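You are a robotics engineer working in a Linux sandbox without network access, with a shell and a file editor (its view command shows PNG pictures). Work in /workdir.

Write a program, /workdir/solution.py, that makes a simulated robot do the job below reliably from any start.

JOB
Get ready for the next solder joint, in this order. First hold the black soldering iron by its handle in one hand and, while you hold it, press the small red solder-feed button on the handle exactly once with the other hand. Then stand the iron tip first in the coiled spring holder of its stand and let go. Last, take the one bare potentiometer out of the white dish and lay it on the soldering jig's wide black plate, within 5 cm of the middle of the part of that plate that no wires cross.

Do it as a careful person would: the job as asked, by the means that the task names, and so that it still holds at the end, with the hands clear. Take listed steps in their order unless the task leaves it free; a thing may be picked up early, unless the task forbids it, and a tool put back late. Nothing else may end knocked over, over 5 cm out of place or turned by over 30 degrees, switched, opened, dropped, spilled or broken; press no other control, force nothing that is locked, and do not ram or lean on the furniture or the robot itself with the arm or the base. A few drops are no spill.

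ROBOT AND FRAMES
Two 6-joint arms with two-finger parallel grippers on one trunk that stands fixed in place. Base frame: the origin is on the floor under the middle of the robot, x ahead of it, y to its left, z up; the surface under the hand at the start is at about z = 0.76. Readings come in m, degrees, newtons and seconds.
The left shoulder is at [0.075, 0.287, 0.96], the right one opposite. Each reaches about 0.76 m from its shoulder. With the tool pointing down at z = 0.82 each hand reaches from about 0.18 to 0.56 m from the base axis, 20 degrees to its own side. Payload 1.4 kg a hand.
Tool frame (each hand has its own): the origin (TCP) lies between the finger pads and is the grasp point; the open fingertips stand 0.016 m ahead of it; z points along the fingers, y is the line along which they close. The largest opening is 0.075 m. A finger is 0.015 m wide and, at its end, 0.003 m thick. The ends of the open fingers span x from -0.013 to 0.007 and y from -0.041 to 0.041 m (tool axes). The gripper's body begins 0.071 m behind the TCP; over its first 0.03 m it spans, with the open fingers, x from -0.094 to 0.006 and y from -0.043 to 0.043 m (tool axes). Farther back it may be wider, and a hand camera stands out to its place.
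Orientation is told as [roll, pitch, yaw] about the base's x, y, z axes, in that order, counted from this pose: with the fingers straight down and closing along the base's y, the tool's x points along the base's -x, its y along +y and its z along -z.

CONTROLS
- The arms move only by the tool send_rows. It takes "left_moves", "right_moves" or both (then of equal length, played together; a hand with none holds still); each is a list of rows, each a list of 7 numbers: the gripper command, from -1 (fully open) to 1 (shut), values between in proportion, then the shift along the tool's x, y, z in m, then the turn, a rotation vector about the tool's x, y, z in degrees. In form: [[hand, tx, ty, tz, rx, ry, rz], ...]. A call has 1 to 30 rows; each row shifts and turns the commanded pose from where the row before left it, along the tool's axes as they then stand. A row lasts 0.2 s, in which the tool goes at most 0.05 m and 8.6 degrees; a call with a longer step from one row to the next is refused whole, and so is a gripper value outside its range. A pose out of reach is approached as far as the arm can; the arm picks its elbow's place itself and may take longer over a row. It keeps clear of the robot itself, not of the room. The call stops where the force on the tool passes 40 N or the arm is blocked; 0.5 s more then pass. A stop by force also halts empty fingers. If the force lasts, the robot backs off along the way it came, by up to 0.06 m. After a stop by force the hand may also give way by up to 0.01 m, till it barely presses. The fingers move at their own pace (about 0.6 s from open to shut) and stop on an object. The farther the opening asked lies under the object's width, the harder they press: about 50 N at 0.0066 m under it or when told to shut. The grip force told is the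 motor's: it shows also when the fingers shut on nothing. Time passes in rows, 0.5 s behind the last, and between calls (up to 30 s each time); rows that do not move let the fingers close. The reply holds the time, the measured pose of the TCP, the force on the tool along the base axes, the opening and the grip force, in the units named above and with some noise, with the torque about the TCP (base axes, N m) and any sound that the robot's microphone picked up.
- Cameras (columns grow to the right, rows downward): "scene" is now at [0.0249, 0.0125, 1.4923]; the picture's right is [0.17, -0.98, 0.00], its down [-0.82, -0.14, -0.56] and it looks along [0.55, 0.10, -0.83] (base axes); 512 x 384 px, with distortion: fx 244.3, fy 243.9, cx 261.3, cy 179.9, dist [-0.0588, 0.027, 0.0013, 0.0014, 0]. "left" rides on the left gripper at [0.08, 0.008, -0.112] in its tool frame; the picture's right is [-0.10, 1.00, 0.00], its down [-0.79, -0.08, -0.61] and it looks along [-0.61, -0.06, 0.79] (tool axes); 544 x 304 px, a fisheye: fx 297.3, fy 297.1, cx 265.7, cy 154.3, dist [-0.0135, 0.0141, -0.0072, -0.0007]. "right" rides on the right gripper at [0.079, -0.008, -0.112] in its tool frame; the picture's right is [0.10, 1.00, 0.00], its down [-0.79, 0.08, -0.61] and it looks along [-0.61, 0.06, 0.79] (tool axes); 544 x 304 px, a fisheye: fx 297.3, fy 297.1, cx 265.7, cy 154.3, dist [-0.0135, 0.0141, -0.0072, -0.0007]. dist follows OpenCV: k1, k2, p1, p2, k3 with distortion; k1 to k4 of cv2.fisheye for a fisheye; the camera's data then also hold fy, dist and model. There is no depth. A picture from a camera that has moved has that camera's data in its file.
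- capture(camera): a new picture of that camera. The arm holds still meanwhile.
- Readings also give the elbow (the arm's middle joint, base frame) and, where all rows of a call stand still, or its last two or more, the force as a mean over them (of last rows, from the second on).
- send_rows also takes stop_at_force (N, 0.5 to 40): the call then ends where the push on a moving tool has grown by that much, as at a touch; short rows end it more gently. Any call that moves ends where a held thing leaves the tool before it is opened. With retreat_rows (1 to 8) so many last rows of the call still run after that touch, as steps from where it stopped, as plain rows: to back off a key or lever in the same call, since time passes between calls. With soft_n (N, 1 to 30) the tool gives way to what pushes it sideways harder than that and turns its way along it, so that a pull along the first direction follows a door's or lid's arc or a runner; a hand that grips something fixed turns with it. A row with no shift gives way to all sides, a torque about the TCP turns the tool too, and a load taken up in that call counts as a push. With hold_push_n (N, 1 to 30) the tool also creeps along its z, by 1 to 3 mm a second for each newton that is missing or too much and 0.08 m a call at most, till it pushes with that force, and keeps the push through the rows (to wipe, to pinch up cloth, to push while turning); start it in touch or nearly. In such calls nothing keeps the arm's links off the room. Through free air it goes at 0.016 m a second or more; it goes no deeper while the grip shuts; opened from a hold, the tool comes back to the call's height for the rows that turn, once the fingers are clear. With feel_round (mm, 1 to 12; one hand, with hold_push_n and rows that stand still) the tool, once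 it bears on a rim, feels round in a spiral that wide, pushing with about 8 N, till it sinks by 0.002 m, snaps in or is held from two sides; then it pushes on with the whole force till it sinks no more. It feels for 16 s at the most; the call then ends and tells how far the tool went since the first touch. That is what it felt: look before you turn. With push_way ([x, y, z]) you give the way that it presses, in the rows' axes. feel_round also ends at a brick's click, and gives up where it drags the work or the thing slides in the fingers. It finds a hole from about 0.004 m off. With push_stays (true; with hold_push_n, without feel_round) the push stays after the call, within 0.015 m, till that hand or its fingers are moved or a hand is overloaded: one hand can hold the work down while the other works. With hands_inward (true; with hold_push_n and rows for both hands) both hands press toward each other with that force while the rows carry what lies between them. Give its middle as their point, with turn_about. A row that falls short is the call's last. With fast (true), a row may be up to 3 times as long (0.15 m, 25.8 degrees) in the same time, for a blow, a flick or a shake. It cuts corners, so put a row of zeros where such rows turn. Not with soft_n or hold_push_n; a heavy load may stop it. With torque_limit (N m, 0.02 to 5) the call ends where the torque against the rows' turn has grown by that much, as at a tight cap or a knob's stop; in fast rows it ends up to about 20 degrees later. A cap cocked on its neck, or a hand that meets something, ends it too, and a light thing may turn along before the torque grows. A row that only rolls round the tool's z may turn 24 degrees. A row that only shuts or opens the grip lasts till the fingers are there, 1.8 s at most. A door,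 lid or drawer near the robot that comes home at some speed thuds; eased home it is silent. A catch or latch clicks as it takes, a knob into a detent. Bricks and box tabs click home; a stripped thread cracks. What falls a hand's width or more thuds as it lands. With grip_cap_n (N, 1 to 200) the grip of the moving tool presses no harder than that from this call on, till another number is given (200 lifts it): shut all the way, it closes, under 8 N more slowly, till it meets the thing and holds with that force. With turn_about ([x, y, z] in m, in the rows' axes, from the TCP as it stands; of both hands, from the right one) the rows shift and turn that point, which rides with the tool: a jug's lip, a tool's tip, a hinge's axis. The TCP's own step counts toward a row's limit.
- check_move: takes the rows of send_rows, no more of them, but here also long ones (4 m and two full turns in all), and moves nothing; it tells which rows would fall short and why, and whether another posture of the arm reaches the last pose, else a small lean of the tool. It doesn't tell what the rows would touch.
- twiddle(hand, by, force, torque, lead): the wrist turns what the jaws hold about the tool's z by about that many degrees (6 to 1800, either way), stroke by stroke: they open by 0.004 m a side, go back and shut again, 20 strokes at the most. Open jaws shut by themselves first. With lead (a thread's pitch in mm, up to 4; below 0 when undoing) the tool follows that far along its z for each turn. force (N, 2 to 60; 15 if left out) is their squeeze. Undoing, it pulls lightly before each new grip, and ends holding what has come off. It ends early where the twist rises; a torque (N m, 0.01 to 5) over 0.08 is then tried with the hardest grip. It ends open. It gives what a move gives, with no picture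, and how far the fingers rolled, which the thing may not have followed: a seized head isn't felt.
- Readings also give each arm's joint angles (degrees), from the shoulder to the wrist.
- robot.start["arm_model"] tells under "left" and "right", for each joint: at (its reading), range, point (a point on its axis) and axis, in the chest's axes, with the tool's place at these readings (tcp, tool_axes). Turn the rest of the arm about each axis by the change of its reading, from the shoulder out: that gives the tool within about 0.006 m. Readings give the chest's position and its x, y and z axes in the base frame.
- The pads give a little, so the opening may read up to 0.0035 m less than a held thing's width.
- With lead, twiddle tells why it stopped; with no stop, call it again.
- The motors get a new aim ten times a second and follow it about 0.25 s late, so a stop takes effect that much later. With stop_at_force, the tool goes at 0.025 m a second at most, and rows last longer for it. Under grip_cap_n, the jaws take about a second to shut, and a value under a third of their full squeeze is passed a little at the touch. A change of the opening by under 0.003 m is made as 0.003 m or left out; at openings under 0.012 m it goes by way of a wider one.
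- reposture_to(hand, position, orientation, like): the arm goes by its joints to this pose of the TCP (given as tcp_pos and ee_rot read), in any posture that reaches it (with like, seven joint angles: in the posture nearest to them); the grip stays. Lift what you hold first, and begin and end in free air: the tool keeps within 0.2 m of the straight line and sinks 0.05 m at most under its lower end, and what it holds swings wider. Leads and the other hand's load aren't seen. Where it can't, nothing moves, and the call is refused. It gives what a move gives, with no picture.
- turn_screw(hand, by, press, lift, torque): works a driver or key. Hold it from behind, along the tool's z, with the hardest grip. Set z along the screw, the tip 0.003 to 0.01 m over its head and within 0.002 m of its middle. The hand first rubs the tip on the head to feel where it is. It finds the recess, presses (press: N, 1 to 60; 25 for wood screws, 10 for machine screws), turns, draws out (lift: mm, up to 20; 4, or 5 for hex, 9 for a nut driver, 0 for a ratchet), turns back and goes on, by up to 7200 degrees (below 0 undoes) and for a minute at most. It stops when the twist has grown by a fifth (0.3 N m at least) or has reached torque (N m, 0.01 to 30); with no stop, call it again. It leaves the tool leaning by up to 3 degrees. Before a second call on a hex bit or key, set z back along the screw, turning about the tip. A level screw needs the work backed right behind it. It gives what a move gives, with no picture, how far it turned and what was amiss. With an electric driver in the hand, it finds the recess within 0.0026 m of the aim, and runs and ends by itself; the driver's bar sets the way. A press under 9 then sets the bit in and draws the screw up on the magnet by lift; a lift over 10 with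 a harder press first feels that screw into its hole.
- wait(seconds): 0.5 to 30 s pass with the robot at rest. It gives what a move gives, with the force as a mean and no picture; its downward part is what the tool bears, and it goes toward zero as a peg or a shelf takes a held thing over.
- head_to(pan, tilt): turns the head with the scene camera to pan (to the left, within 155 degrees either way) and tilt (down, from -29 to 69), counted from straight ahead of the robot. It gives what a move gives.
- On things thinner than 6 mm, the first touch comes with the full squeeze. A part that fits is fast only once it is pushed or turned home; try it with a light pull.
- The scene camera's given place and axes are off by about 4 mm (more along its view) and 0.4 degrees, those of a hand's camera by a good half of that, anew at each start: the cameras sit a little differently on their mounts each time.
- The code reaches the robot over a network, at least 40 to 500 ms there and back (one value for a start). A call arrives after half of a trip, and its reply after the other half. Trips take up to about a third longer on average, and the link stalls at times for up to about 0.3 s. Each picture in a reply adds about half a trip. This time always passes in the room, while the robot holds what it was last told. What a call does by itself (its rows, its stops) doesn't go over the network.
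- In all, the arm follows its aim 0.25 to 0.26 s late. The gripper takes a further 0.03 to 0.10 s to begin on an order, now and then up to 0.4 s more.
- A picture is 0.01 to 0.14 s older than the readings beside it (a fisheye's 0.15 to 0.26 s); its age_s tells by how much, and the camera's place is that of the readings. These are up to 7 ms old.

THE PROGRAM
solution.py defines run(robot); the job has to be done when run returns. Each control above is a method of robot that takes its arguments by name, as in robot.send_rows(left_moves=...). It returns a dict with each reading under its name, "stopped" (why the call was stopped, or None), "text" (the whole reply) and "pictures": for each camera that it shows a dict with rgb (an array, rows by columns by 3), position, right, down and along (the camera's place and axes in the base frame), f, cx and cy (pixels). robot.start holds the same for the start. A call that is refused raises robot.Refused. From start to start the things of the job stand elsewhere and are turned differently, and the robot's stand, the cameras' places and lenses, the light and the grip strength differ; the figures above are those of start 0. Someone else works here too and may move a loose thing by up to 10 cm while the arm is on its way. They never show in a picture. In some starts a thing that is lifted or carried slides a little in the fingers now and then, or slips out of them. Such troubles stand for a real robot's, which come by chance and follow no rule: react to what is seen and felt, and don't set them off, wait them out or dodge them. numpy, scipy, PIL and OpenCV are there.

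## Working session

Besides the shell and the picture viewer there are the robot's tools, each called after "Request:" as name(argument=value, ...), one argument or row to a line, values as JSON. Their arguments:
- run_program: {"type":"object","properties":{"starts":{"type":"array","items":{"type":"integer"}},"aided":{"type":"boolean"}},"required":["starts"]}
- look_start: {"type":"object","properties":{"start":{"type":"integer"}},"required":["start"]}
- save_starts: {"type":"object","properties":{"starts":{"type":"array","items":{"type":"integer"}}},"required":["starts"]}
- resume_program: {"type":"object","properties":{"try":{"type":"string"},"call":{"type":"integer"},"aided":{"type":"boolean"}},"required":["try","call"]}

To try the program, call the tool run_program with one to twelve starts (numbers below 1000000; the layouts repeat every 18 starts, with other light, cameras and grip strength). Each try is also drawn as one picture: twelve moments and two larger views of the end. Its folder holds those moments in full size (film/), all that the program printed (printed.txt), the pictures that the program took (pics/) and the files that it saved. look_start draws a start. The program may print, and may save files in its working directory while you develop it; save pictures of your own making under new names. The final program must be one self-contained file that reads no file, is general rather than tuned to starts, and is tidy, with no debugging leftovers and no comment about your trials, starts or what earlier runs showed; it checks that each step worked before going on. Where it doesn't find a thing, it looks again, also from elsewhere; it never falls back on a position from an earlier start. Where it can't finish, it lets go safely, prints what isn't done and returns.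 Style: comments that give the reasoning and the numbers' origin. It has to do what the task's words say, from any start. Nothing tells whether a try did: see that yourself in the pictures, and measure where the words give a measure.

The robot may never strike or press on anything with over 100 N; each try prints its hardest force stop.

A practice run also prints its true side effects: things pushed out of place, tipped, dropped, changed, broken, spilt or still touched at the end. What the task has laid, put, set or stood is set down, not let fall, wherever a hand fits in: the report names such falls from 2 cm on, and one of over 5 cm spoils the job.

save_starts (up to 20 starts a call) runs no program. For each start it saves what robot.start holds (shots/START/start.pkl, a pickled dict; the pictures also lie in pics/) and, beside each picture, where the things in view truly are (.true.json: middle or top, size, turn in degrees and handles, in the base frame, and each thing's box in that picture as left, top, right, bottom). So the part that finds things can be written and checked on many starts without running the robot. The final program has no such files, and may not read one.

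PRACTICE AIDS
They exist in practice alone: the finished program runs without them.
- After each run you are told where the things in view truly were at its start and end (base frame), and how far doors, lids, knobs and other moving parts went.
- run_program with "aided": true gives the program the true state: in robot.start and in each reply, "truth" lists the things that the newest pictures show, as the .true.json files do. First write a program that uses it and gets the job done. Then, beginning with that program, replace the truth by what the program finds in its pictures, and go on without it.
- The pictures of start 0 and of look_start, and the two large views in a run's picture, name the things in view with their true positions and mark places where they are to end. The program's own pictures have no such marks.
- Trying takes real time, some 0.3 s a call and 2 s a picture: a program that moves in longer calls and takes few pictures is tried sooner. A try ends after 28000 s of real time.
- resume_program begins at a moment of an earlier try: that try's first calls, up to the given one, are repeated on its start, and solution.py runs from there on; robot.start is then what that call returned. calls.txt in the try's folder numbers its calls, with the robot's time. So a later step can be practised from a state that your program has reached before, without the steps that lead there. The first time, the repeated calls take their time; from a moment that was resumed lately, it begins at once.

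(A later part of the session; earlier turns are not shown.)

```bash
cd /workdir; cat src/d_job.py
```

```text
# --------------------------------------------------------------------------------- job

HEAD_POSES = [(0, 55), (-20, 60), (20, 60), (0, 45)]    # pan and tilt; the first shows all


def survey(rig, find, what):
    """Find something in the head's picture, from other angles too."""
    for pan, tilt in HEAD_POSES:
        rig.head_to(pan, tilt)
        found = find(rig.look())
        if found is not None:
            return found
    raise Trouble(f"the head doesn't see {what}")


def iron_on_bench(picture):
    for button, degrees in find_irons(bench_view(picture, IRON_Z + BUTTON_OVER_AXIS, 0.002)):
        if button[1] < 0.2:    # within the right arm's reach
            return button, degrees
    return None


def mouth_on_bench(picture):
    return find_mouth(bench_view(picture, MOUTH_Z, 0.002))


class CoilWatch:
    """The head's and the left hand's camera, both at rest, watch the iron come into the coil."""

    def __init__(self, rig, room):
        """The left fingers keep `room` (m) from the head's line of sight to the coil."""
        self.rig, self.mouth = rig, survey(rig, mouth_on_bench, "the coil")
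        aside = unit(np.cross(UP, self.mouth - rig.head))

        def post(degrees, distance):
            """The camera looks down at the mouth by 28 degrees. With the fingers 41 degrees off
            upright, 0.15 above the mouth show between them."""
            axes = tool_axes(-level(degrees), UP, 90 + 41)
            sight = level(degrees) * np.cos(np.radians(28)) - UP * np.sin(np.radians(28))
            return self.mouth - distance * sight - axes @ HAND_CAMERA, axes

        def strain(pose):
            ends = pose[0] + (FINGERTIP + np.outer([-1, 1], [0, 0.041, 0])) @ pose[1].T
            return rig.left.strain(pose) if min((ends - self.mouth) @ aside) > room else np.inf

        # The wider the angle between the two lines of sight, the better they fix a place.
        pose = easiest([((70 - angle) / 15 + (distance - 0.25) * 15,
                         post(heading(self.mouth) - angle, distance))
                        for angle in (40, 45, 50, 60, 70)
                        for distance in (0.25, 0.275, 0.3, 0.35, 0.4)], strain)
        log("post", pose[0], rig.left.solve(pose))
        rig.left.set_opening(FULL_OPENING)
        rig.swing({rig.left: pose})
        self.empty = [rig.look(rig.left), rig.look()]
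        for picture, slack in zip(self.empty, (12.0, 1.0)):
            # Both cameras see the mouth: that takes out the error of each one's direction.
            picture.anchor(self._mouth_in(picture, slack), self.mouth)

    def _mouth_in(self, picture, slack):
        """A point on the line of sight to the mouth, at most `slack` degrees off the expected one."""
        expected = unit(self.mouth - picture.place)
        # To a camera that points some degrees off, the mouth has its true size on another level.
        for rise in (0.0, 0.025, -0.025):
            seen = find_mouth(TopView(picture, self.mouth, 0.09, MOUTH_Z + rise, 0.001))
            if seen is not None and unit(seen - picture.place) @ expected > np.cos(np.radians(slack)):
                return seen
        raise Trouble("the coil is no longer where it was")

    def _again(self, empty):
        """A new picture from the same place, with the corrected axes of the empty one."""
        new, picture = self.rig.look(self.rig.left if empty.fisheye else None), copy.copy(empty)
        picture.rgb = new.rgb
        if empty.fisheye:
            picture.centre = empty.centre + np.median(flow(empty, new), 0)
        return picture

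    def held_iron(self, height, left):
        """Where the iron's axis passes the mouth, its lean, and its tip's height over the mouth."""
        sights = []
        for empty, reach in zip(self.empty, (0.04, 0.03)):
            picture = self._again(empty)
            if empty.fisheye and height > 0:
                self._mouth_in(picture, 2.0)
            sights.append(sight_iron(empty, picture, self.mouth, height, reach, left, 0.13))
            height = sights[0][3]
        across, offsets, leans, heights, matches = (np.array(v) for v in zip(*sights))
        offset, lean = (np.r_[np.linalg.solve(across[:, :2], v), 0] for v in (offsets, leans))
        # An iron beyond the mouth looks higher than it is; its middle is what was matched.
        sight = self.mouth - self.empty[0].place
        beyond = (offset + lean * (height + 0.06)) @ flat(sight) / (flat(sight) @ flat(sight))
        height += beyond * sight[2]
        log("measure", (offset * 1000).round(1), np.degrees(lean).round(1), height, "match", matches.round(2), heights)
        self.rig.debug("measure")
        # An iron matches by 0.7 and more, stray changes by under 0.4.
        if matches.min() < 0.5:
            raise Trouble("the iron isn't seen over the coil")
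        return offset, lean, height

    def iron_stands(self, left):
        """Whether a camera sees the handle rise from the coil. One is enough, since the other
        may have it before something black."""
        for empty in self.empty[::-1]:
            _, offset, lean, height, match = sight_iron(empty, self._again(empty), self.mouth,
                                                        -COIL_DEPTH, 0.02, left, 0.19)
            log("stands", offset, np.degrees(lean), height, match)
            if match > 0.5 and abs(offset) < 0.03:
                return True
        return False


class IronJob:
    """Pick the iron up, press its button and stand it in the coil."""

    NAME = "pressing the iron's button and standing it in its coil"
    # The iron is held behind its button, so that the other hand gets at that. The fingers lean
    # 67 degrees off the tip, the camera on the tip's side: only so can the wrist stand it up.
    BEHIND, ANGLE = 0.035, 67
    AHEAD, ABOVE = tool_axes(level(0), UP, ANGLE)[[0, 2]]    # the iron's directions in tool axes

    def __init__(self, rig):
        self.rig, self.hand = rig, rig.right
        self.lay = None    # the hand's pose where it took the iron
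        self.gripped = False
        self.presses = 0
        self.room = 0.025  # for the watch on the coil: its radius and the left hand's error

    def axes(self, degrees):
        """The hand's axes for a level iron with this heading."""
        return tool_axes(level(degrees), UP, self.ANGLE)

    def holding(self):
        return self.gripped and 0.015 < self.hand.gap < 0.032    # handle and hose: 0.025

    def check_hold(self):
        if not self.holding():
            raise Trouble("the iron is not in the hand")

    def attempt(self):
        if not self.holding():
            self.pick()
        if not self.presses:
            self.press()
        self.stand()

    def _seen_below(self, button, degrees, slack):
        """Find the iron again with the hand's camera, near where it should be."""
        view = TopView(self.rig.look(self.hand), button, slack + 0.03, IRON_Z + BUTTON_OVER_AXIS,
                       0.001)
        for place, found in find_irons(view, degrees + np.arange(-60.0, 60.0, 1.0)):
            if np.linalg.norm(place - button) < slack:
                return place, found
        raise Trouble("the iron is no longer where it was")

    def _button_in_hand(self):
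        """The button as the hand's camera sees it: its pixels, and its place in tool axes."""
        hand = self.hand
        picture, above = self.rig.look(hand), hand.axes @ self.ABOVE
        # With the fingertips on the bench the button's top lies 0.006 over the TCP.
        expected = hand.tcp + hand.axes @ (self.BEHIND * self.AHEAD + 0.006 * self.ABOVE)
        mask = red_spot(picture, expected, 90)
        if mask is None:
            self.gripped = False    # fingers that don't shut may only have caught the hose
            raise Trouble("the right hand doesn't see the button")
        ray = picture.ray(pixels_of(mask).mean(0))
        button = picture.place + ray * ((expected - picture.place) @ above) / (ray @ above)
        return mask, (button - hand.tcp) @ hand.axes

    def pick(self):
        rig, hand = self.rig, self.hand
        rig.park(rig.left, hand)
        button, degrees = survey(rig, iron_on_bench, "the iron")
        log("head iron", button, degrees)

        def over(height, ahead=0.0):
            """The pose over the grasp; the jaws turn the iron a little if the wrist can't."""
            # Handle and feed hose together have their middle 0.003 left of the button.
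            tcp = (flat(button) + (ahead - self.BEHIND) * level(degrees)
                   + 0.003 * level(degrees + 90) + UP * (BENCH_Z + 0.018 + height))
            return easiest([(abs(turn) / 2, (tcp, self.axes(degrees + turn)))
                            for turn in range(-20, 21, 4)], hand.strain)

        hand.set_opening(0.055)
        rig.swing({hand: over(0.11, 0.05)})
        button, degrees = self._seen_below(button, degrees, 0.13)
        log("look iron", button, degrees)
        for _ in range(4):
            aim = button
            rig.move(hand, *over(0.045))
            button, degrees = self._seen_below(button, degrees, 0.06)
            log("hover iron", button, degrees)
            if np.linalg.norm(button - aim) < 0.015:
                break
        rig.place(hand, *over(0.035))
        rig.touch_down(hand, over(0.0)[0][2])
        _, button = self._button_in_hand()
        log("before grip", button @ self.AHEAD, button[1])
        if abs(button @ self.AHEAD - self.BEHIND) > 0.012 or abs(button[1] - 0.003) > 0.013:
            raise Trouble("the handle is not between the fingers")
        rig.fingers(hand, 0.0)
        log("gap", hand.gap)
        self.gripped, self.lay = True, (hand.tcp, hand.axes)
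        self.check_hold()
        rig.rise(hand, 0.86)
        self.check_hold()

    def press(self):
        rig, holder, presser = self.rig, self.hand, self.rig.left

        def presser_side(degrees):
            """From the iron's left, 68 degrees off its tip, which is easy for both wrists."""
            return level(degrees + 68)

        def presser_axes(degrees):
            """Shut fingers across the iron, one flank down, the camera toward the tip.

            A fingertip's edge would dig into the button and catch on it; the flat flank doesn't.
            It slopes by 11 degrees, so it is nearly level when the fingers dip by 17.
            """
            side = presser_side(degrees)
            return tool_axes(-side * np.cos(np.radians(17)) - UP * np.sin(np.radians(17)),
                             np.cross(side, UP), 0)

        def strain(option):
            tcp, degrees = option
            return (holder.strain((tcp, self.axes(degrees)))
                    + presser.strain((tcp + self.BEHIND * level(degrees), presser_axes(degrees))))

        # The iron stays low and near the clear place where it lay, in case it slips, but far
        # enough out for the left wrist to pass the trunk.
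        near = np.array([max(self.lay[0][0], 0.35), self.lay[0][1], 0.88])
        tcp, degrees = easiest([(15 * np.hypot(x, y) + abs(degrees - 80) / 30,
                                 (near + [x, y, 0], degrees))
                                for x in (0.0, 0.03) for y in (0.0, 0.04, 0.08, 0.12)
                                for degrees in (70, 80, 90)], strain)
        log("press at", tcp, degrees, strain((tcp, degrees)))
        rig.move(holder, tcp, self.axes(degrees))
        self.check_hold()

        whole, in_hand = self._button_in_hand()
        button = holder.tcp + holder.axes @ in_hand
        side, axes = presser_side(degrees), presser_axes(degrees)
        log("in hand", in_hand, "button", button)

        def aim_again():
            """The left camera gives the line to the button; how far along it is kept as it was."""
            picture = rig.look(presser)
            mask = red_spot(picture, button, 70)
            if mask is None:
                raise Trouble("the left hand doesn't see the button")
            ray = picture.ray(pixels_of(mask).mean(0))
            return picture.place + ray * (ray @ (button - picture.place)), ray

        presser.set_opening(0.0)
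        rig.swing({presser: (button + 0.08 * side + 0.10 * UP - axes @ FINGERTIP, axes)})
        rig.move(presser, button + 0.045 * side + 0.05 * UP - axes @ FINGERTIP, axes)
        button, ray = aim_again()
        log("left sees", button, ray)
        # The right camera looks squarely at the button. The fingertip creeps along the left
        # camera's line till it hides part of the button from there: that gives the missing depth.
        button = button - 0.012 * ray
        for _ in range(10):
            rig.place(presser, button + 0.028 * UP - axes @ FINGERTIP, axes)
            self.check_hold()
            button, ray = aim_again()
            red = redness(cv2.GaussianBlur(rig.look(holder).rgb, (0, 0), 0.8)) > 0.2
            hidden = 1 - red[whole].mean()
            tip = presser.tcp + presser.axes @ FINGERTIP
            log("hover", (tip - button) * 1000, "share", hidden)
            if hidden < 0.12:
                button = button + 0.01 * ray
                continue
            short = BUTTON_LENGTH * (0.5 - hidden)
            button = button + ray * ((tip - button) @ side - short) / (ray @ side)
            if hidden < 0.88:
                break
        else:
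            raise Trouble("the fingertip didn't come over the button")

        self._stroke(button, axes)
        self._withdraw_left()

    def _stroke(self, button, axes):
        """One press, made by the wrist's pitch joint alone.

        A wrist that is pushed back by the button gives way in jerks, and the button springs out
        and clicks again. A wrist that does the pushing is kept from going back by its friction.
        """
        rig, presser = self.rig, self.rig.left
        heard = rig.clicks
        touch = button + 0.005 * UP - axes @ FLANK, axes    # the button is seen by its side
        rig.place(presser, *presser.tipped(touch, -0.02))
        self.check_hold()
        # The button is at its stop when the wrist is told 0.012 past the touch; the rest is for
        # play and error. At 0.014 m/s the hand doesn't bounce off it.
        drop = presser.tcp[2] - touch[0][2] + 0.028
        log("stroke", button, drop)
        rig.tip(presser, drop, 17)
        if rig.clicks == heard:
            rig.tip(presser, 0.012, 5)
        rig.tip(presser, -drop - 0.012, 5)
        self.presses = rig.clicks - heard
        log("clicks", self.presses)
        if not self.presses:
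            raise Trouble("the button didn't click")

    def _withdraw_left(self):
        left = self.rig.left
        if abs(left.joints - self.rig.PARKED).max() > 10:
            self.rig.move(left, left.tcp - 0.08 * left.axes[:, 2] + 0.05 * UP)
            self.rig.park(left)

    def _wait_aside(self):
        """Hold the iron level over the place where it lay, out of the cameras' way to the coil."""
        rig, hand = self.rig, self.hand
        aside = flat(self.lay[0]) + UP * 0.87, self.lay[1]
        if (hand.axes @ self.AHEAD)[2] < -0.5:
            rig.rise(hand, MOUTH_Z + 0.2)    # the tip, 0.15 under the TCP, then clears the coil
            rig.swing({hand: (aside[0] + UP * 0.06, aside[1])})
        rig.move(hand, *aside)

    def stand(self):
        rig, hand = self.rig, self.hand
        self._wait_aside()
        self.check_hold()
        self.room += 0.015    # so that a further attempt looks from elsewhere
        watch = CoilWatch(rig, self.room - 0.015)
        tip = self._button_in_hand()[1] - BUTTON_OVER_AXIS * self.ABOVE + TIP_AHEAD * self.AHEAD

        def tip_over(height, axes):
            return watch.mouth + UP * height - axes @ tip, axes

        # Fingers that point about 45 degrees to the left leave the head a view of the iron.
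        axes = easiest([(abs(degrees - 45) / 20, tool_axes(-UP, -level(degrees), self.ANGLE))
                        for degrees in range(15, 80, 10)],
                       lambda axes: hand.strain(tip_over(-COIL_DEPTH, axes), tip_over(0.04, axes)))
        log("upright", hand.solve(tip_over(0.04, axes)), hand.solve(tip_over(-COIL_DEPTH, axes)))
        # Turn it upright on the way, high enough for the tip to pass over everything.
        goal = tip_over(0.06, axes)[0]
        rig.rise(hand, 0.93)
        rig.swing({hand: (flat(hand.tcp + goal) / 2 + UP * goal[2], axes)})
        self.check_hold()
        rig.move(hand, goal, axes)
        height = 0.04
        rig.move(hand, *tip_over(height, axes), 0.008)

        def left():
            return -hand.axes[:, 1]

        def astray(offset, shunned=0.003):
            """The feed tube stands out to the left, so the barrel belongs right of the middle."""
            return offset + shunned * flat(left())

        for _ in range(6):
            self.check_hold()
            offset, lean, height = watch.held_iron(height, left())
            if np.linalg.norm(astray(offset)) < 0.004 and np.linalg.norm(lean) < 0.1:
                break
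            # Right the iron about its tip, and bring that over the mouth.
            goal = hand.tcp + hand.axes @ tip - astray(offset) - lean * height + UP * (0.025 - height)
            axes = cv2.Rodrigues(np.cross(lean, UP) * 0.7)[0] @ hand.axes
            rig.place(hand, goal - axes @ tip, axes)
            height = 0.025
        else:
            raise Trouble("the iron's tip didn't come over the coil's mouth")

        def tip_z():
            return (hand.tcp + hand.axes @ tip)[2]

        # In along the iron's own axis, at first only so far that both cameras see the barrel.
        mouth_z = tip_z() - height
        rig.glide(hand, hand.tcp - astray(offset) - (UP + lean) * (height + 0.03), step=0.004,
                  stop_at_force=15)
        self.check_hold()
        offset, lean, height = watch.held_iron(tip_z() - mouth_z, left())
        if np.linalg.norm(offset) > MOUTH_RADIUS + 0.002:
            raise Trouble("the iron's tip went beside the coil")
        # The wrist is too soft to feel the floor without levering at the loose stand. So the rest
        # goes by the readings, from the mean of the two measured heights. The hose's nut reaches
        # 0.016 to the left, and passes the rim with the barrel 0.005 right of the middle.
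        floor = (mouth_z + tip_z() - height) / 2 - COIL_DEPTH
        rig.glide(hand, hand.tcp - astray(offset, 0.005) - UP * (tip_z() - floor) / 3, step=0.004,
                  stop_at_force=15)
        rig.glide(hand, hand.tcp - UP * (tip_z() - floor), step=0.004, stop_at_force=15)
        log("short", tip_z() - floor, rig.reading["right_wrist_force"])
        self.rig.debug("short")
        self.check_hold()
        # If the nut does rest on the rim, 0.014 short, it slides in as soon as the iron is free.
        if tip_z() > floor + 0.02:
            raise Trouble("the iron doesn't go down in the coil")
        side = left()
        self.gripped = False
        rig.fingers(hand, FULL_OPENING)
        rig.move(hand, hand.tcp - 0.08 * hand.axes[:, 2], step=0.012)
        rig.park(hand)
        if not watch.iron_stands(side):
            raise Trouble("the iron isn't seen standing in the coil")

    def back_off(self):
        """After trouble: both hands clear, ready for another attempt."""
        rig, hand = self.rig, self.hand
        self._withdraw_left()
        if self.holding():
            return
        self.gripped = False
        if hand.grip > 0.9 and hand.gap > 0.003 and hand.tcp[2] > self.lay[0][2] + 0.05:
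            # What is still caught is let go low, yet with the fingers clear of a lying button.
            self._wait_aside()
            rig.move(hand, self.lay[0] + 0.04 * UP, step=0.008)
        rig.fingers(hand, FULL_OPENING)
        rig.park(hand)

    def give_up(self):
        """Lay the iron back where it lay."""
        if self.holding():
            self._wait_aside()
            self.rig.touch_down(self.hand, self.lay[0][2])
            self.rig.fingers(self.hand, 0.055)
        self.rig.park(self.hand)


class PotJob:
    """Take the potentiometer out of the dish and lay it on the plate."""

    NAME = "laying the potentiometer on the jig's plate"
    # Its speck includes the shaft. With the speck here, in tool axes, the pads cover the can.
    SPECK = np.array([-0.004, 0.0, 0.013])
    CARRY = 0.035    # over the dish's floor, whose rim is 0.018 high

    def __init__(self, rig):
        self.rig, self.hand = rig, rig.left
        rig.park(rig.left, rig.right)
        rig.head_to(*HEAD_POSES[0])
        self.untouched = rig.look()    # tells later which specks are new
        self.last = None               # where the potentiometer last was
        self.taken = None              # the hand's pose where it took the potentiometer
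        self.over_ground = None        # the TCP's height over the ground there

    def axes(self, place, heights):
        """Fingers down and across the shaft, leaning away from the shoulder as far as need be."""
        def leaning(degrees):
            return (turned(np.cross(place - self.hand.points[0], UP), degrees)
                    @ tool_axes(level(90), UP, 90))
        return easiest([(degrees / 8, leaning(degrees)) for degrees in range(0, 41, 5)],
                       lambda axes: self.hand.strain(*[(place + UP * h, axes) for h in heights]))

    def holding(self):
        return self.hand.grip > 0.9 and 0.004 < self.hand.gap < 0.028    # the can is 0.014 wide

    def check_hold(self):
        if not self.holding():
            raise Trouble("the potentiometer is not in the hand")

    def attempt(self):
        if not self.holding():
            self.pick()
        self.lay()

    def _likely_places(self, picture):
        """The specks in the dish, then new ones near where the potentiometer last was; or None."""
        places, near = [], self.last
        # Only the left arm's side is searched; sheets of paper elsewhere look much like a dish.
        dish = find_dish(TopView(picture, (0.47, 0.3), (0.33, 0.28), DISH_Z + 0.008, 0.003))
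        if dish is not None:
            middle, degrees = dish
            near = middle if near is None else near
            places = [place for place, _ in find_pots(picture, middle, 0.08)
                      if abs((place - middle) @ level(degrees)) < 0.067
                      and abs((place - middle) @ level(degrees + 90)) < 0.042][:2]
        if near is not None:
            then = find_pots(self.untouched, near, 0.17)
            places += [place for place, score in find_pots(picture, near, 0.15)
                       if not any(np.linalg.norm(place - old) < 0.012 and was > score / 2
                                  for old, was in then)][:3]
        return places or None

    @staticmethod
    def _seen_below(picture, pot, slack):
        """The potentiometer in the hand's picture, near where it should be; or None."""
        found = find_pots(picture, pot, slack, pot[2])
        log("specks", [(p.round(4).tolist(), round(float(q), 2)) for p, q in found])
        return min((place for place, score in found if score > 0.3),
                   key=lambda place: np.linalg.norm(place - pot), default=None)

    def _find(self):
        """Bring the hand over the potentiometer. Returns its place and the ground's height."""
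        rig, hand = self.rig, self.hand
        rig.park(hand, rig.right)
        hand.set_opening(0.06)
        for guess in survey(rig, self._likely_places, "the potentiometer"):
            log("head pot", guess)
            try:
                axes = self.axes(guess, (0.0, 0.09))
            except Trouble:
                continue
            rig.swing({hand: (guess + UP * 0.09, axes)})
            picture = rig.look(hand)
            ground = PLATE_Z if plate_below(picture, guess) else DISH_Z    # after a slip, either
            pot = self._seen_below(picture, guess + UP * (ground - DISH_Z), 0.04)
            if pot is not None:
                return pot, ground
        raise Trouble("the left hand doesn't see the potentiometer")

    def pick(self):
        rig, hand = self.rig, self.hand
        self.last, ground = self._find()
        axes = self.axes(self.last, (0.0, 0.04))

        def tcp_height(gap):
            """With the lower fingertip on the ground."""
            return ground + max(-(axes @ (FINGERTIP + [0, y, 0]))[2]
                                for y in (-gap / 2 - 0.003, gap / 2 + 0.003))

        def astray():
            return flat(self.last - hand.tcp - hand.axes @ self.SPECK)

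        # Down in stages, with a look after each. Never up: the wrist would swing 0.01 aside.
        hand.set_opening(0.04)
        for clear, step, slack in ((0.045, 0.008, 0.01), (0.028, 0.004, 0.005), (0.014, 0.003, 0.003)):
            for _ in range(5):
                height = min(tcp_height(0.04) + clear, hand.tcp[2])
                rig.move(hand, flat(self.last - axes @ self.SPECK) + UP * height, axes, step)
                pot = self._seen_below(rig.look(hand), self.last, 0.025)
                if pot is None:
                    raise Trouble("the potentiometer is no longer where it was")
                self.last = pot
                log("stage", clear, round((hand.tcp[2] - tcp_height(0.04)) * 1000, 1), astray() * 1000)
                if np.linalg.norm(astray()) < slack:
                    break
        if np.linalg.norm(astray()) > 0.006:
            raise Trouble("the fingers didn't come round the potentiometer")
        # A finger that rests on the light dish drags it along, so most of the closing comes first.
        # It is gentle, since a hard pinch on the round can would flick it away.
        rig.fingers(hand, 0.026, grip_cap_n=7)
        rig.touch_down(hand, tcp_height(0.026))
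        for force in (7, 25):
            rig.fingers(hand, 0.0, grip_cap_n=force)
            log("gap", hand.gap)
            self.check_hold()
        self.taken, self.over_ground = (hand.tcp, hand.axes), hand.tcp[2] - ground
        rig.rise(hand, DISH_Z + self.over_ground + self.CARRY)
        self.check_hold()

    def _set_down(self, height):
        rig, hand = self.rig, self.hand
        rig.touch_down(hand, height)
        self.check_hold()
        self.last = hand.tcp
        # Wide enough for the fingers to pass it when the wrist swings aside on the way up.
        rig.fingers(hand, 0.045)
        rig.park(hand)

    def lay(self):
        rig, hand = self.rig, self.hand
        goal = survey(rig, find_plate, "the jig's plate")
        axes = self.axes(goal, (0.015, 0.05))
        rig.move(hand, flat(goal) + UP * (DISH_Z + self.over_ground + self.CARRY), axes, 0.015)
        self.check_hold()
        log("over plate", goal, hand.tcp, hand.gap)
        if not plate_below(rig.look(hand), hand.tcp + hand.axes @ self.SPECK):
            raise Trouble("the jig's plate is no longer where it was")
        self._set_down(PLATE_Z + self.over_ground)

        def laid(picture):
            middle = find_plate(picture)
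            found = [] if middle is None else find_pots(picture, middle, 0.04, PLATE_Z + 0.008)
            log("laid", middle, found)
            return True if any(score > 0.15 for _, score in found) else None

        survey(rig, laid, "the potentiometer in the middle of the plate")

    def back_off(self):
        """After trouble: the hand out of the head's view, ready for another attempt."""
        rig, hand = self.rig, self.hand
        if self.holding():
            rig.rise(hand, self.taken[0][2] + self.CARRY)
            rig.move(hand, flat(self.taken[0]) + UP * hand.tcp[2], self.taken[1], 0.015)
            return
        if hand.grip > 0.9:
            self.last = hand.tcp
        rig.fingers(hand, 0.04)
        rig.park(hand)

    def give_up(self):
        """Put the potentiometer back where it lay."""
        if self.holding():
            self._set_down(self.taken[0][2])


def carry_out(job, refused):
    """Attempt a job a few times; None when it is done, else what went wrong last."""
    for _ in range(7):
        try:
            return job.attempt()
        except (Trouble, refused) as trouble:
            reason = trouble
        print(f"While {job.NAME}: {reason}.")
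        with contextlib.suppress(Trouble, refused):
            job.back_off()
    with contextlib.suppress(Trouble, refused):
        job.give_up()
    return reason


def run(robot):
    rig = Rig(robot)
    iron, pot = IronJob(rig), PotJob(rig)
    for job in (iron, pot):
        reason = carry_out(job, robot.Refused)
        if reason is not None:
            print(f"Not done: {job.NAME}, since {reason}.")
    if iron.presses != 1:
        print(f"Not done: one press of the feed button; it clicked {iron.presses} times.")
```

```bash
cd /workdir; cat src/b_vision.py; cat build.sh v tmp/ed.py; diff <(cat tmp/wrapper.py tmp/lab.py) solution.py && echo same
```

```text
# ------------------------------------------------------------------------------ vision
# Light and exposure vary, so brightness is only compared by ratios (differences of logs).

def shade(rgb):
    """Log brightness. Green parts black things best from the green mat."""
    return np.log(rgb[..., 1] + 6)


def redness(rgb):
    """About 0 for grey, 0.2 for brass or cardboard, 0.4 and more for the button."""
    red, other = rgb[..., 0], np.maximum(rgb[..., 1], rgb[..., 2])
    return np.maximum(red - other, 0) / (red + other + 12)


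def greenness(rgb):
    """About 0 for grey, 0.3 and more for the mat."""
    return (rgb[..., 1] - rgb[..., 0]) / (rgb[..., 1] + rgb[..., 0] + 12)


class TopView:
    """A picture redrawn from above on a level plane, where shapes have their true sizes."""

    def __init__(self, picture, middle, half, z, step):
        self.step = step
        nx, ny = (np.broadcast_to(half, 2) / step).astype(int)
        x, y = np.mgrid[-nx:nx + 1, -ny:ny + 1] * step
        self.points = np.stack([x + middle[0], y + middle[1], np.full(x.shape, z)], -1)
        self.picture = picture
        self.rgb, free = picture.sample(self.points)
        self.seen = (free > 0.99).astype(np.float32)

    def stencil(self, half, degrees=0.0):
        """Coordinates along and across a heading, from which to cut shapes."""
        n = int(half / self.step) + 1
        x, y = np.mgrid[-n:n + 1, -n:n + 1] * self.step
        c, s, _ = level(degrees)
        return c * x + s * y, c * y - s * x

    def mean(self, image, shape):
        """The image's mean over the shape put at each point; NaN if mostly unseen."""
        kernel = shape.astype(np.float32) / shape.sum()
        total, part = (cv2.filter2D(a.astype(np.float32), -1, kernel,
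                                    borderType=cv2.BORDER_CONSTANT)
                       for a in (image * self.seen, self.seen))
        return np.where(part > 0.3, total / np.maximum(part, 0.3), np.nan)

    def ring(self, image, inner, outer, sectors=8):
        """The means over the sectors of a ring round each point."""
        u, v = self.stencil(outer)
        sector = (np.arctan2(v, u) / (2 * np.pi) * sectors + 0.5) % sectors // 1
        band = within(np.hypot(u, v), inner, outer)
        return np.array([self.mean(image, band & (sector == i)) for i in range(sectors)])

    def disc(self, image, radius):
        return self.mean(image, np.hypot(*self.stencil(radius)) <= radius)

    def middle(self, weight):
        return np.average(self.points.reshape(-1, 3), 0, weight.ravel() + 1e-12)

    def peaks(self, score, least, apart=0.03):
        """The indices of the score's local peaks over `least`, best first."""
        score = np.nan_to_num(score, nan=-9.0).astype(np.float32)
        size = 2 * int(apart / self.step) + 1
        top = (score == cv2.dilate(score, np.ones((size, size)))) & (score > least)
        return sorted(map(tuple, np.argwhere(top)), key=lambda index: -score[index])


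def within(values, low, high):
    return (values >= low) & (values <= high)


def bench_view(picture, z, step):
    """All of the bench that an arm can reach."""
    return TopView(picture, (0.47, 0.0), (0.33, 0.56), z, step)


def iron_fit(picture, button, degrees):
    """How well an iron with this button fits each heading; about 1 at best.

    The handle is black from 0.085 behind the button to 0.018 before it and 0.019 wide, and
    the feed hose adds 0.007 on its left. A bright band and a brass nut lie 0.02 to 0.05 ahead.
    """
    ahead = np.array([level(d) for d in degrees])[:, None, None]
    left = np.cross(UP, ahead)

    def strip(along, across, measure=shade):
        points = (button - UP * BUTTON_OVER_AXIS + ahead * np.array(along)[:, None, None]
                  + left * np.array(across)[:, None])
        rgb, free = picture.sample(points.reshape(len(degrees), -1, 3))
        return np.where(free > 0.99, measure(rgb), np.nan).reshape(points.shape[:-1]).mean(-1)

    def vote(step):
        # The mat is 0.5 brighter than the handle; white paper counts no more than that.
        return np.nan_to_num(np.clip(step / 0.5, -1, 1), nan=0.2).mean(-1)

    handle = np.r_[-0.085:-0.012:0.004, 0.012:0.018:0.003]
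    black = strip(handle, [-0.0075, -0.005, -0.002, 0.002, 0.005])
    beside_button = np.fmin(black[:, -3], black[:, -1])[:, None]
    return (-0.5 * vote(np.maximum(strip(handle, [0.0], greenness) - 0.12, 0) * 3)
            + 0.4 * vote(strip(handle, [-0.012, -0.014]) - black)
            + 0.2 * vote(strip(handle, [0.020, 0.023]) - black)
            + 0.3 * vote(0.5 - 1.5 * abs(black - beside_button))
            + 0.2 * vote(strip([0.023, 0.025, 0.040, 0.044, 0.048], [-0.002, 0.002]) - beside_button))


def find_irons(view, degrees=np.arange(0.0, 360.0, 1.5)):
    """Red spots on black handles in a view at the button's height: (place, heading), best first."""
    red = redness(view.rgb)
    spot = view.disc(red, 0.004) - np.sort(np.nan_to_num(view.ring(red, 0.011, 0.016)), 0)[-3]
    found = []
    for i, j in view.peaks(spot, 0.07, apart=0.012)[:60]:
        n = int(0.011 / view.step)
        near = np.s_[max(i - n, 0):i + n + 1, max(j - n, 0):j + n + 1]
        weight = np.clip(red[near] - red[near].max() / 2, 0, 0.08) * view.seen[near] + 1e-9
        place = np.average(view.points[near].reshape(-1, 3), 0, weight.ravel())
        fit = iron_fit(view.picture, place, degrees)
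        best = degrees[np.argmax(fit)]
        # The fit's top is a few degrees wide: take its middle.
        off = (degrees - best + 180) % 360 - 180
        weight = np.clip(fit - fit.max() + 0.06, 0, None) * (abs(off) < 15)
        found.append((fit.max() + min(spot[i, j], 0.3), place, best + np.average(off, 0, weight)))
    return [(place, degrees) for score, place, degrees in sorted(found, key=lambda f: -f[0])
            if score > 0.9]


def find_mouth(view):
    """The coil's mouth in a view at its height: a very black disc with a lighter rim; or None."""
    brightness = shade(view.rgb)
    rim = np.sort(view.ring(brightness, 0.014, 0.020), 0)[:3].mean(0)
    core = view.disc(brightness, 0.009)
    # It lies 1.8 and more under its rim and 2.7 under the paper; a spool's hole under 1.5.
    black = core < np.percentile(brightness[view.seen > 0], 97) - 1.9
    for index in view.peaks(np.where(black, rim - core, np.nan), 1.2)[:1]:
        near = np.linalg.norm(view.points - view.points[index], axis=-1) < 0.016
        weight = np.clip((rim[index] + core[index]) / 2 - brightness, 0, 0.4) * near
        return view.middle(weight)
    return None


def find_dish(view):
    """The weighing dish: a pale, even floor in a rim of 0.148 by 0.105. (middle, heading) or None."""
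    brightness = shade(view.rgb)
    slope = [cv2.Sobel(brightness, -1, *order) / 8 for order in ((0, 1), (1, 0))]
    # White on beige, the rim changes by only 0.04 a step: no edge counts for more.
    rough = np.minimum(np.hypot(*slope) / 0.04, 1)
    pale = brightness - np.percentile(brightness, 95)
    headings, scores = np.arange(0, 180, 7.5), []
    for degrees in headings:
        u, v = view.stencil(0.1, degrees)
        c, s, _ = level(degrees)
        along, across = (np.minimum(abs(a * slope[0] + b * slope[1]) / 0.04, 1)
                         for a, b in ((c, s), (-s, c)))
        sides = [view.mean(along, (abs(u - end) < 0.006) & (abs(v) < 0.04))
                 for end in (-0.071, 0.071)]
        sides += [view.mean(across, (abs(v - end) < 0.006) & (abs(u) < 0.06))
                  for end in (-0.05, 0.05)]
        floor = (abs(u) < 0.056) & (abs(v) < 0.034)
        score = np.min(sides, 0) - view.mean(rough, floor)
        scores.append(np.where(view.mean(pale, floor) > -0.35, score, -1))
    scores = np.nan_to_num(scores, nan=-1)
    # The rim of a real dish scores 0.4 and more.
    for index in view.peaks(scores.max(0), 0.28)[:1]:
        return view.points[index], headings[scores.argmax(0)[index]]
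    return None


def find_pots(picture, middle, half, z=POT_Z):
    """Specks like a bare potentiometer round a place: (place, score), best first.

    Such a speck has edges in all directions within 0.011, even ground round it and no red or
    yellow wire. A hand's camera scores the potentiometer 0.35 and more, the head 0.15 and more.
    """
    view = TopView(picture, middle, half + 0.025, z, 0.001)
    brightness = cv2.GaussianBlur(shade(view.rgb + 20), (0, 0), 0.8)
    gx, gy = np.gradient(brightness)
    slope = np.hypot(gx, gy) + 1e-9
    edges = np.clip((slope - 0.012) / 0.036, 0, 1) * cv2.erode(view.seen, np.ones((5, 5)))
    one_way = np.hypot(*(view.disc(edges * part / slope ** 2, 0.011)
                         for part in (gx * gx - gy * gy, 2 * gx * gy)))
    round_about = np.sort(np.nan_to_num(view.ring(edges, 0.017, 0.023)), 0)[3:-1].mean(0)
    wires = 12 * view.disc(np.maximum(redness(view.rgb) - 0.1, 0), 0.018)
    score = view.disc(edges, 0.011) - one_way - round_about - wires
    found = []
    for index in view.peaks(score, 0.1, 0.015):
        place = view.middle(edges * (np.linalg.norm(view.points - view.points[index], axis=-1) < 0.014))
        if np.linalg.norm(flat(place - middle)) < half:
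            found.append((place, score[index]))
    return found


def find_plate(picture):
    """The middle of the wire-free part of the jig's plate, or None.

    The plate is black, 0.088 by 0.186, with the jig's amber strip beside one long edge.
    """
    view = bench_view(picture, PLATE_Z, 0.004)
    brightness = shade(view.rgb)
    dark = (brightness < np.percentile(brightness, 95) - 0.55) & (greenness(view.rgb) < 0.15)
    amber = np.clip((view.rgb[..., 0] - view.rgb[..., 2]) / (view.rgb.sum(-1) + 18) / 0.2, 0, 1)
    headings, scores = np.arange(0, 360, 7.5), []
    for degrees in headings:
        u, v = view.stencil(0.15, degrees)
        long, wide = abs(u) < 0.09, abs(v) < 0.044
        scores.append(view.mean(dark, long & wide)
                      - 0.5 * view.mean(dark, long & within(abs(v), 0.048, 0.06))
                      - 0.3 * view.mean(dark, wide & within(abs(u), 0.097, 0.11))
                      + 0.7 * view.mean(amber, long & within(v, 0.072, 0.105)))
    scores = np.nan_to_num(scores, nan=-1)
    # The jig scores about 1.4, other black things without a red or amber neighbour under 1.
    for index in view.peaks(scores.max(0), 1.1):
        middle, ahead = view.points[index], level(headings[scores.argmax(0)[index]])
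        along, across = np.arange(-0.093, 0.094, 0.002), np.arange(-0.036, 0.037, 0.003)
        face = middle + along[:, None, None] * ahead + across[:, None] * np.cross(UP, ahead)
        red = redness(picture.sample(face)[0]).mean(1)
        ends = np.r_[along[0], along[red > np.percentile(red, 30) + 0.04], along[-1]]
        longest = np.argmax(np.diff(ends))
        if np.diff(ends)[longest] > 0.085:
            return middle + ahead * ends[longest:longest + 2].mean()
    return None


def plate_below(picture, place):
    """Whether a hand's camera sees the black plate all round this place."""
    view = TopView(picture, place, 0.022, PLATE_Z, 0.002)
    dark = shade(view.rgb) < np.percentile(shade(picture.rgb), 95) - 0.55
    share = np.average(dark & (greenness(view.rgb) < 0.15), weights=view.seen + 1e-9)
    log("plate share", share, view.seen.mean())
    return share > 0.5


def flow(before, after):
    """By which pixels the room's corners have shifted between two pictures of a hand's camera."""
    # Local contrast alone is compared, since the exposure may have changed.
    a, b = (np.uint8(np.clip(128 + 150 * (cv2.GaussianBlur(x, (0, 0), 1.2)
                                          - cv2.GaussianBlur(x, (0, 0), 8)), 0, 255))
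            for x in (shade(before.rgb + 15), shade(after.rgb + 15)))
    room = cv2.erode(np.uint8(before.free), np.ones((21, 21)))
    corners = cv2.goodFeaturesToTrack(a, 60, 0.02, 15, mask=room, blockSize=7)
    if corners is None:
        return np.zeros((1, 2))
    return (cv2.calcOpticalFlowPyrLK(a, b, corners, None)[0] - corners)[:, 0]


def red_spot(picture, expected, slack):
    """The red blob on a black handle nearest to where the button is expected, as a mask; or None."""
    rgb = cv2.GaussianBlur(picture.rgb, (0, 0), 0.8)
    # The wires are red too, but thin: the opening takes them out.
    red = ((redness(rgb) > 0.24) & (rgb[..., 1] < 1.35 * rgb[..., 2] + 6)).astype(np.uint8)
    red = cv2.morphologyEx(red, cv2.MORPH_OPEN, np.ones((3, 3)))
    count, labels, stats, middles = cv2.connectedComponentsWithStats(red)
    off = np.linalg.norm(middles - picture.pixel(expected), axis=1)
    blobs = [k for k in range(1, count) if stats[k, cv2.CC_STAT_AREA] >= 25 and off[k] < slack]
    return labels == min(blobs, key=lambda k: off[k]) if blobs else None


def pixels_of(mask):
    return np.argwhere(mask)[:, ::-1].astype(float)


# The iron's front, as rods: from and to (m ahead of the button), radius, and how far each
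# end lies to the left. They are the handle, nut, barrel, tip, hose and the solder's feed tube.
IRON_RODS = [(-0.08, 0.036, 0.0095, 0, 0), (0.036, 0.050, 0.006, 0, 0),
             (0.050, 0.100, 0.0027, 0, 0), (0.100, 0.113, 0.001, 0, 0),
             (-0.08, 0.052, 0.003, 0.013, 0.013), (0.052, 0.104, 0.0015, 0.013, 0.003)]


def what_changed(empty, picture, plane):
    """On a grid of points: 1 where something has come into view, -1 where not, 0 if unknown."""
    (then, free), (now, _) = empty.sample(plane), picture.sample(plane)
    then, now = (cv2.GaussianBlur(np.log(rgb + 15), (0, 0), 0.8) for rgb in (then, now))
    # Exposure and the hand's soft shadow change whole rows alike.
    gain = np.median(now - then, axis=1, keepdims=True).astype(np.float32)
    then += cv2.blur(gain, (1, 61)).reshape(-1, 1, 3)
    # A hand's camera may have crept by a pixel, the head's has not.
    slack = np.ones((3, 3) if picture.fisheye else (1, 1))
    change = np.maximum(now - cv2.dilate(then, slack), cv2.erode(then, slack) - now).max(-1)
    change = np.clip((change - 0.14) / 0.08, -1, 1)    # grain stays under 0.08
    # Before black things the black handle changes nothing.
    black = then.max(-1) < np.log(np.percentile(empty.rgb, 95) / 5 + 15)
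    return np.where(black & (change < 0), 0.2 * change, change) * (free > 0.99)


def sight_iron(empty, picture, mouth, tip_height, reach, left, length):
    """The upright iron as one camera sees it over the coil.

    The iron is what has changed since the picture `empty`. Both are redrawn on the upright
    plane through the mouth that faces the camera, and the iron's outline is laid on the change,
    with its tip within `reach` of `tip_height`. Returns the plane's level axis, the iron's offset
    along it at the mouth's height, its lean (m for each m of height), the tip's height over the
    mouth, and how well it matched (1 at best, 0 with no iron).
    """
    step, leans = 0.001, np.arange(-0.36, 0.361, 0.015)
    sight = mouth - picture.place
    across, away = unit(np.cross(sight, UP)), unit(flat(sight))
    steep = -sight[2] / np.linalg.norm(flat(sight))
    # Seen from above, the holding fingers hide more of the iron's length.
    up, side = np.mgrid[-0.012:length - 0.025 * steep:step, -0.03:0.0301:step]
    rods = np.full(up.shape, np.inf)
    for start, end, radius, left_start, left_end in IRON_RODS:
        for s in np.linspace(0, 1, 80):
            off = left * (left_start + s * (left_end - left_start))
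            height = TIP_AHEAD - (start + s * (end - start)) + off @ away * steep
            rods = np.minimum(rods, np.hypot(side - off @ across, (up - height) / steep) - radius)
    # Blur widens the change by about a pixel. A band round the outline has to be unchanged.
    edge = 1.1 * np.linalg.norm(sight) / picture.focal[0]
    outline = np.float32(np.clip((edge - rods) / 0.001, -1, 1) * (rods < edge + 0.006))

    height, side = np.mgrid[tip_height - reach - 0.012:tip_height + reach + length:step,
                            -0.12:0.1201:step]
    change = what_changed(empty, picture, mouth + height[..., None] * UP + side[..., None] * across)
    change = np.float32(change * (height > (MOUTH_RADIUS + 0.003) * steep))    # not the coil
    scores = []
    for lean in leans:
        shear = np.float32([[1, -lean, -lean * height[0, 0] / step - 40], [0, 1, 0]])
        upright = cv2.warpAffine(change, shear, (161, len(change)))
        agreed, known = (cv2.matchTemplate(a, b, cv2.TM_CCORR)[:int(2 * reach / step)]
                         for a, b in ((upright, outline), (abs(upright), abs(outline))))
        scores.append(agreed / (known + 0.05 * abs(outline).sum()))
    scores = np.array(scores)
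    top = np.clip(scores - scores.max() + 0.03, 0, None)
    lean, rise, offset = (np.average(grid, weights=top) for grid in np.indices(scores.shape))
    sight_iron.debug = (change, outline, height, scores)
    return (across, offset * step - 0.05, np.interp(lean, np.arange(len(leans)), leans),
            tip_height - reach + rise * step, scores.max())
#!/bin/sh
cd /workdir; cat src/[a-z]_*.py > job.py
#!/bin/sh
# view dev logs: ./v RUN [grep pattern]
for d in /workdir/runs/$(printf %03d $1)_start*; do echo "== $d"; sed 's/stopped in row.*was asked.*got/force stop/' $d/dev.txt | grep -E "${2:-.}"; done
def sub(path,old,new):
    s=open(path).read(); assert s.count(old)==1,(path,s.count(old),old[:60]); open(path,'w').write(s.replace(old,new))
def between(path,a,b,new):
    s=open(path).read(); i=s.index(a); j=s.index(b,i) if b else len(s); open(path,'w').write(s[:i]+new+s[j:])
A,B,C,D=['/workdir/src/'+n for n in ('a_geom.py','b_vision.py','c_motion.py','d_job.py')]
same
```

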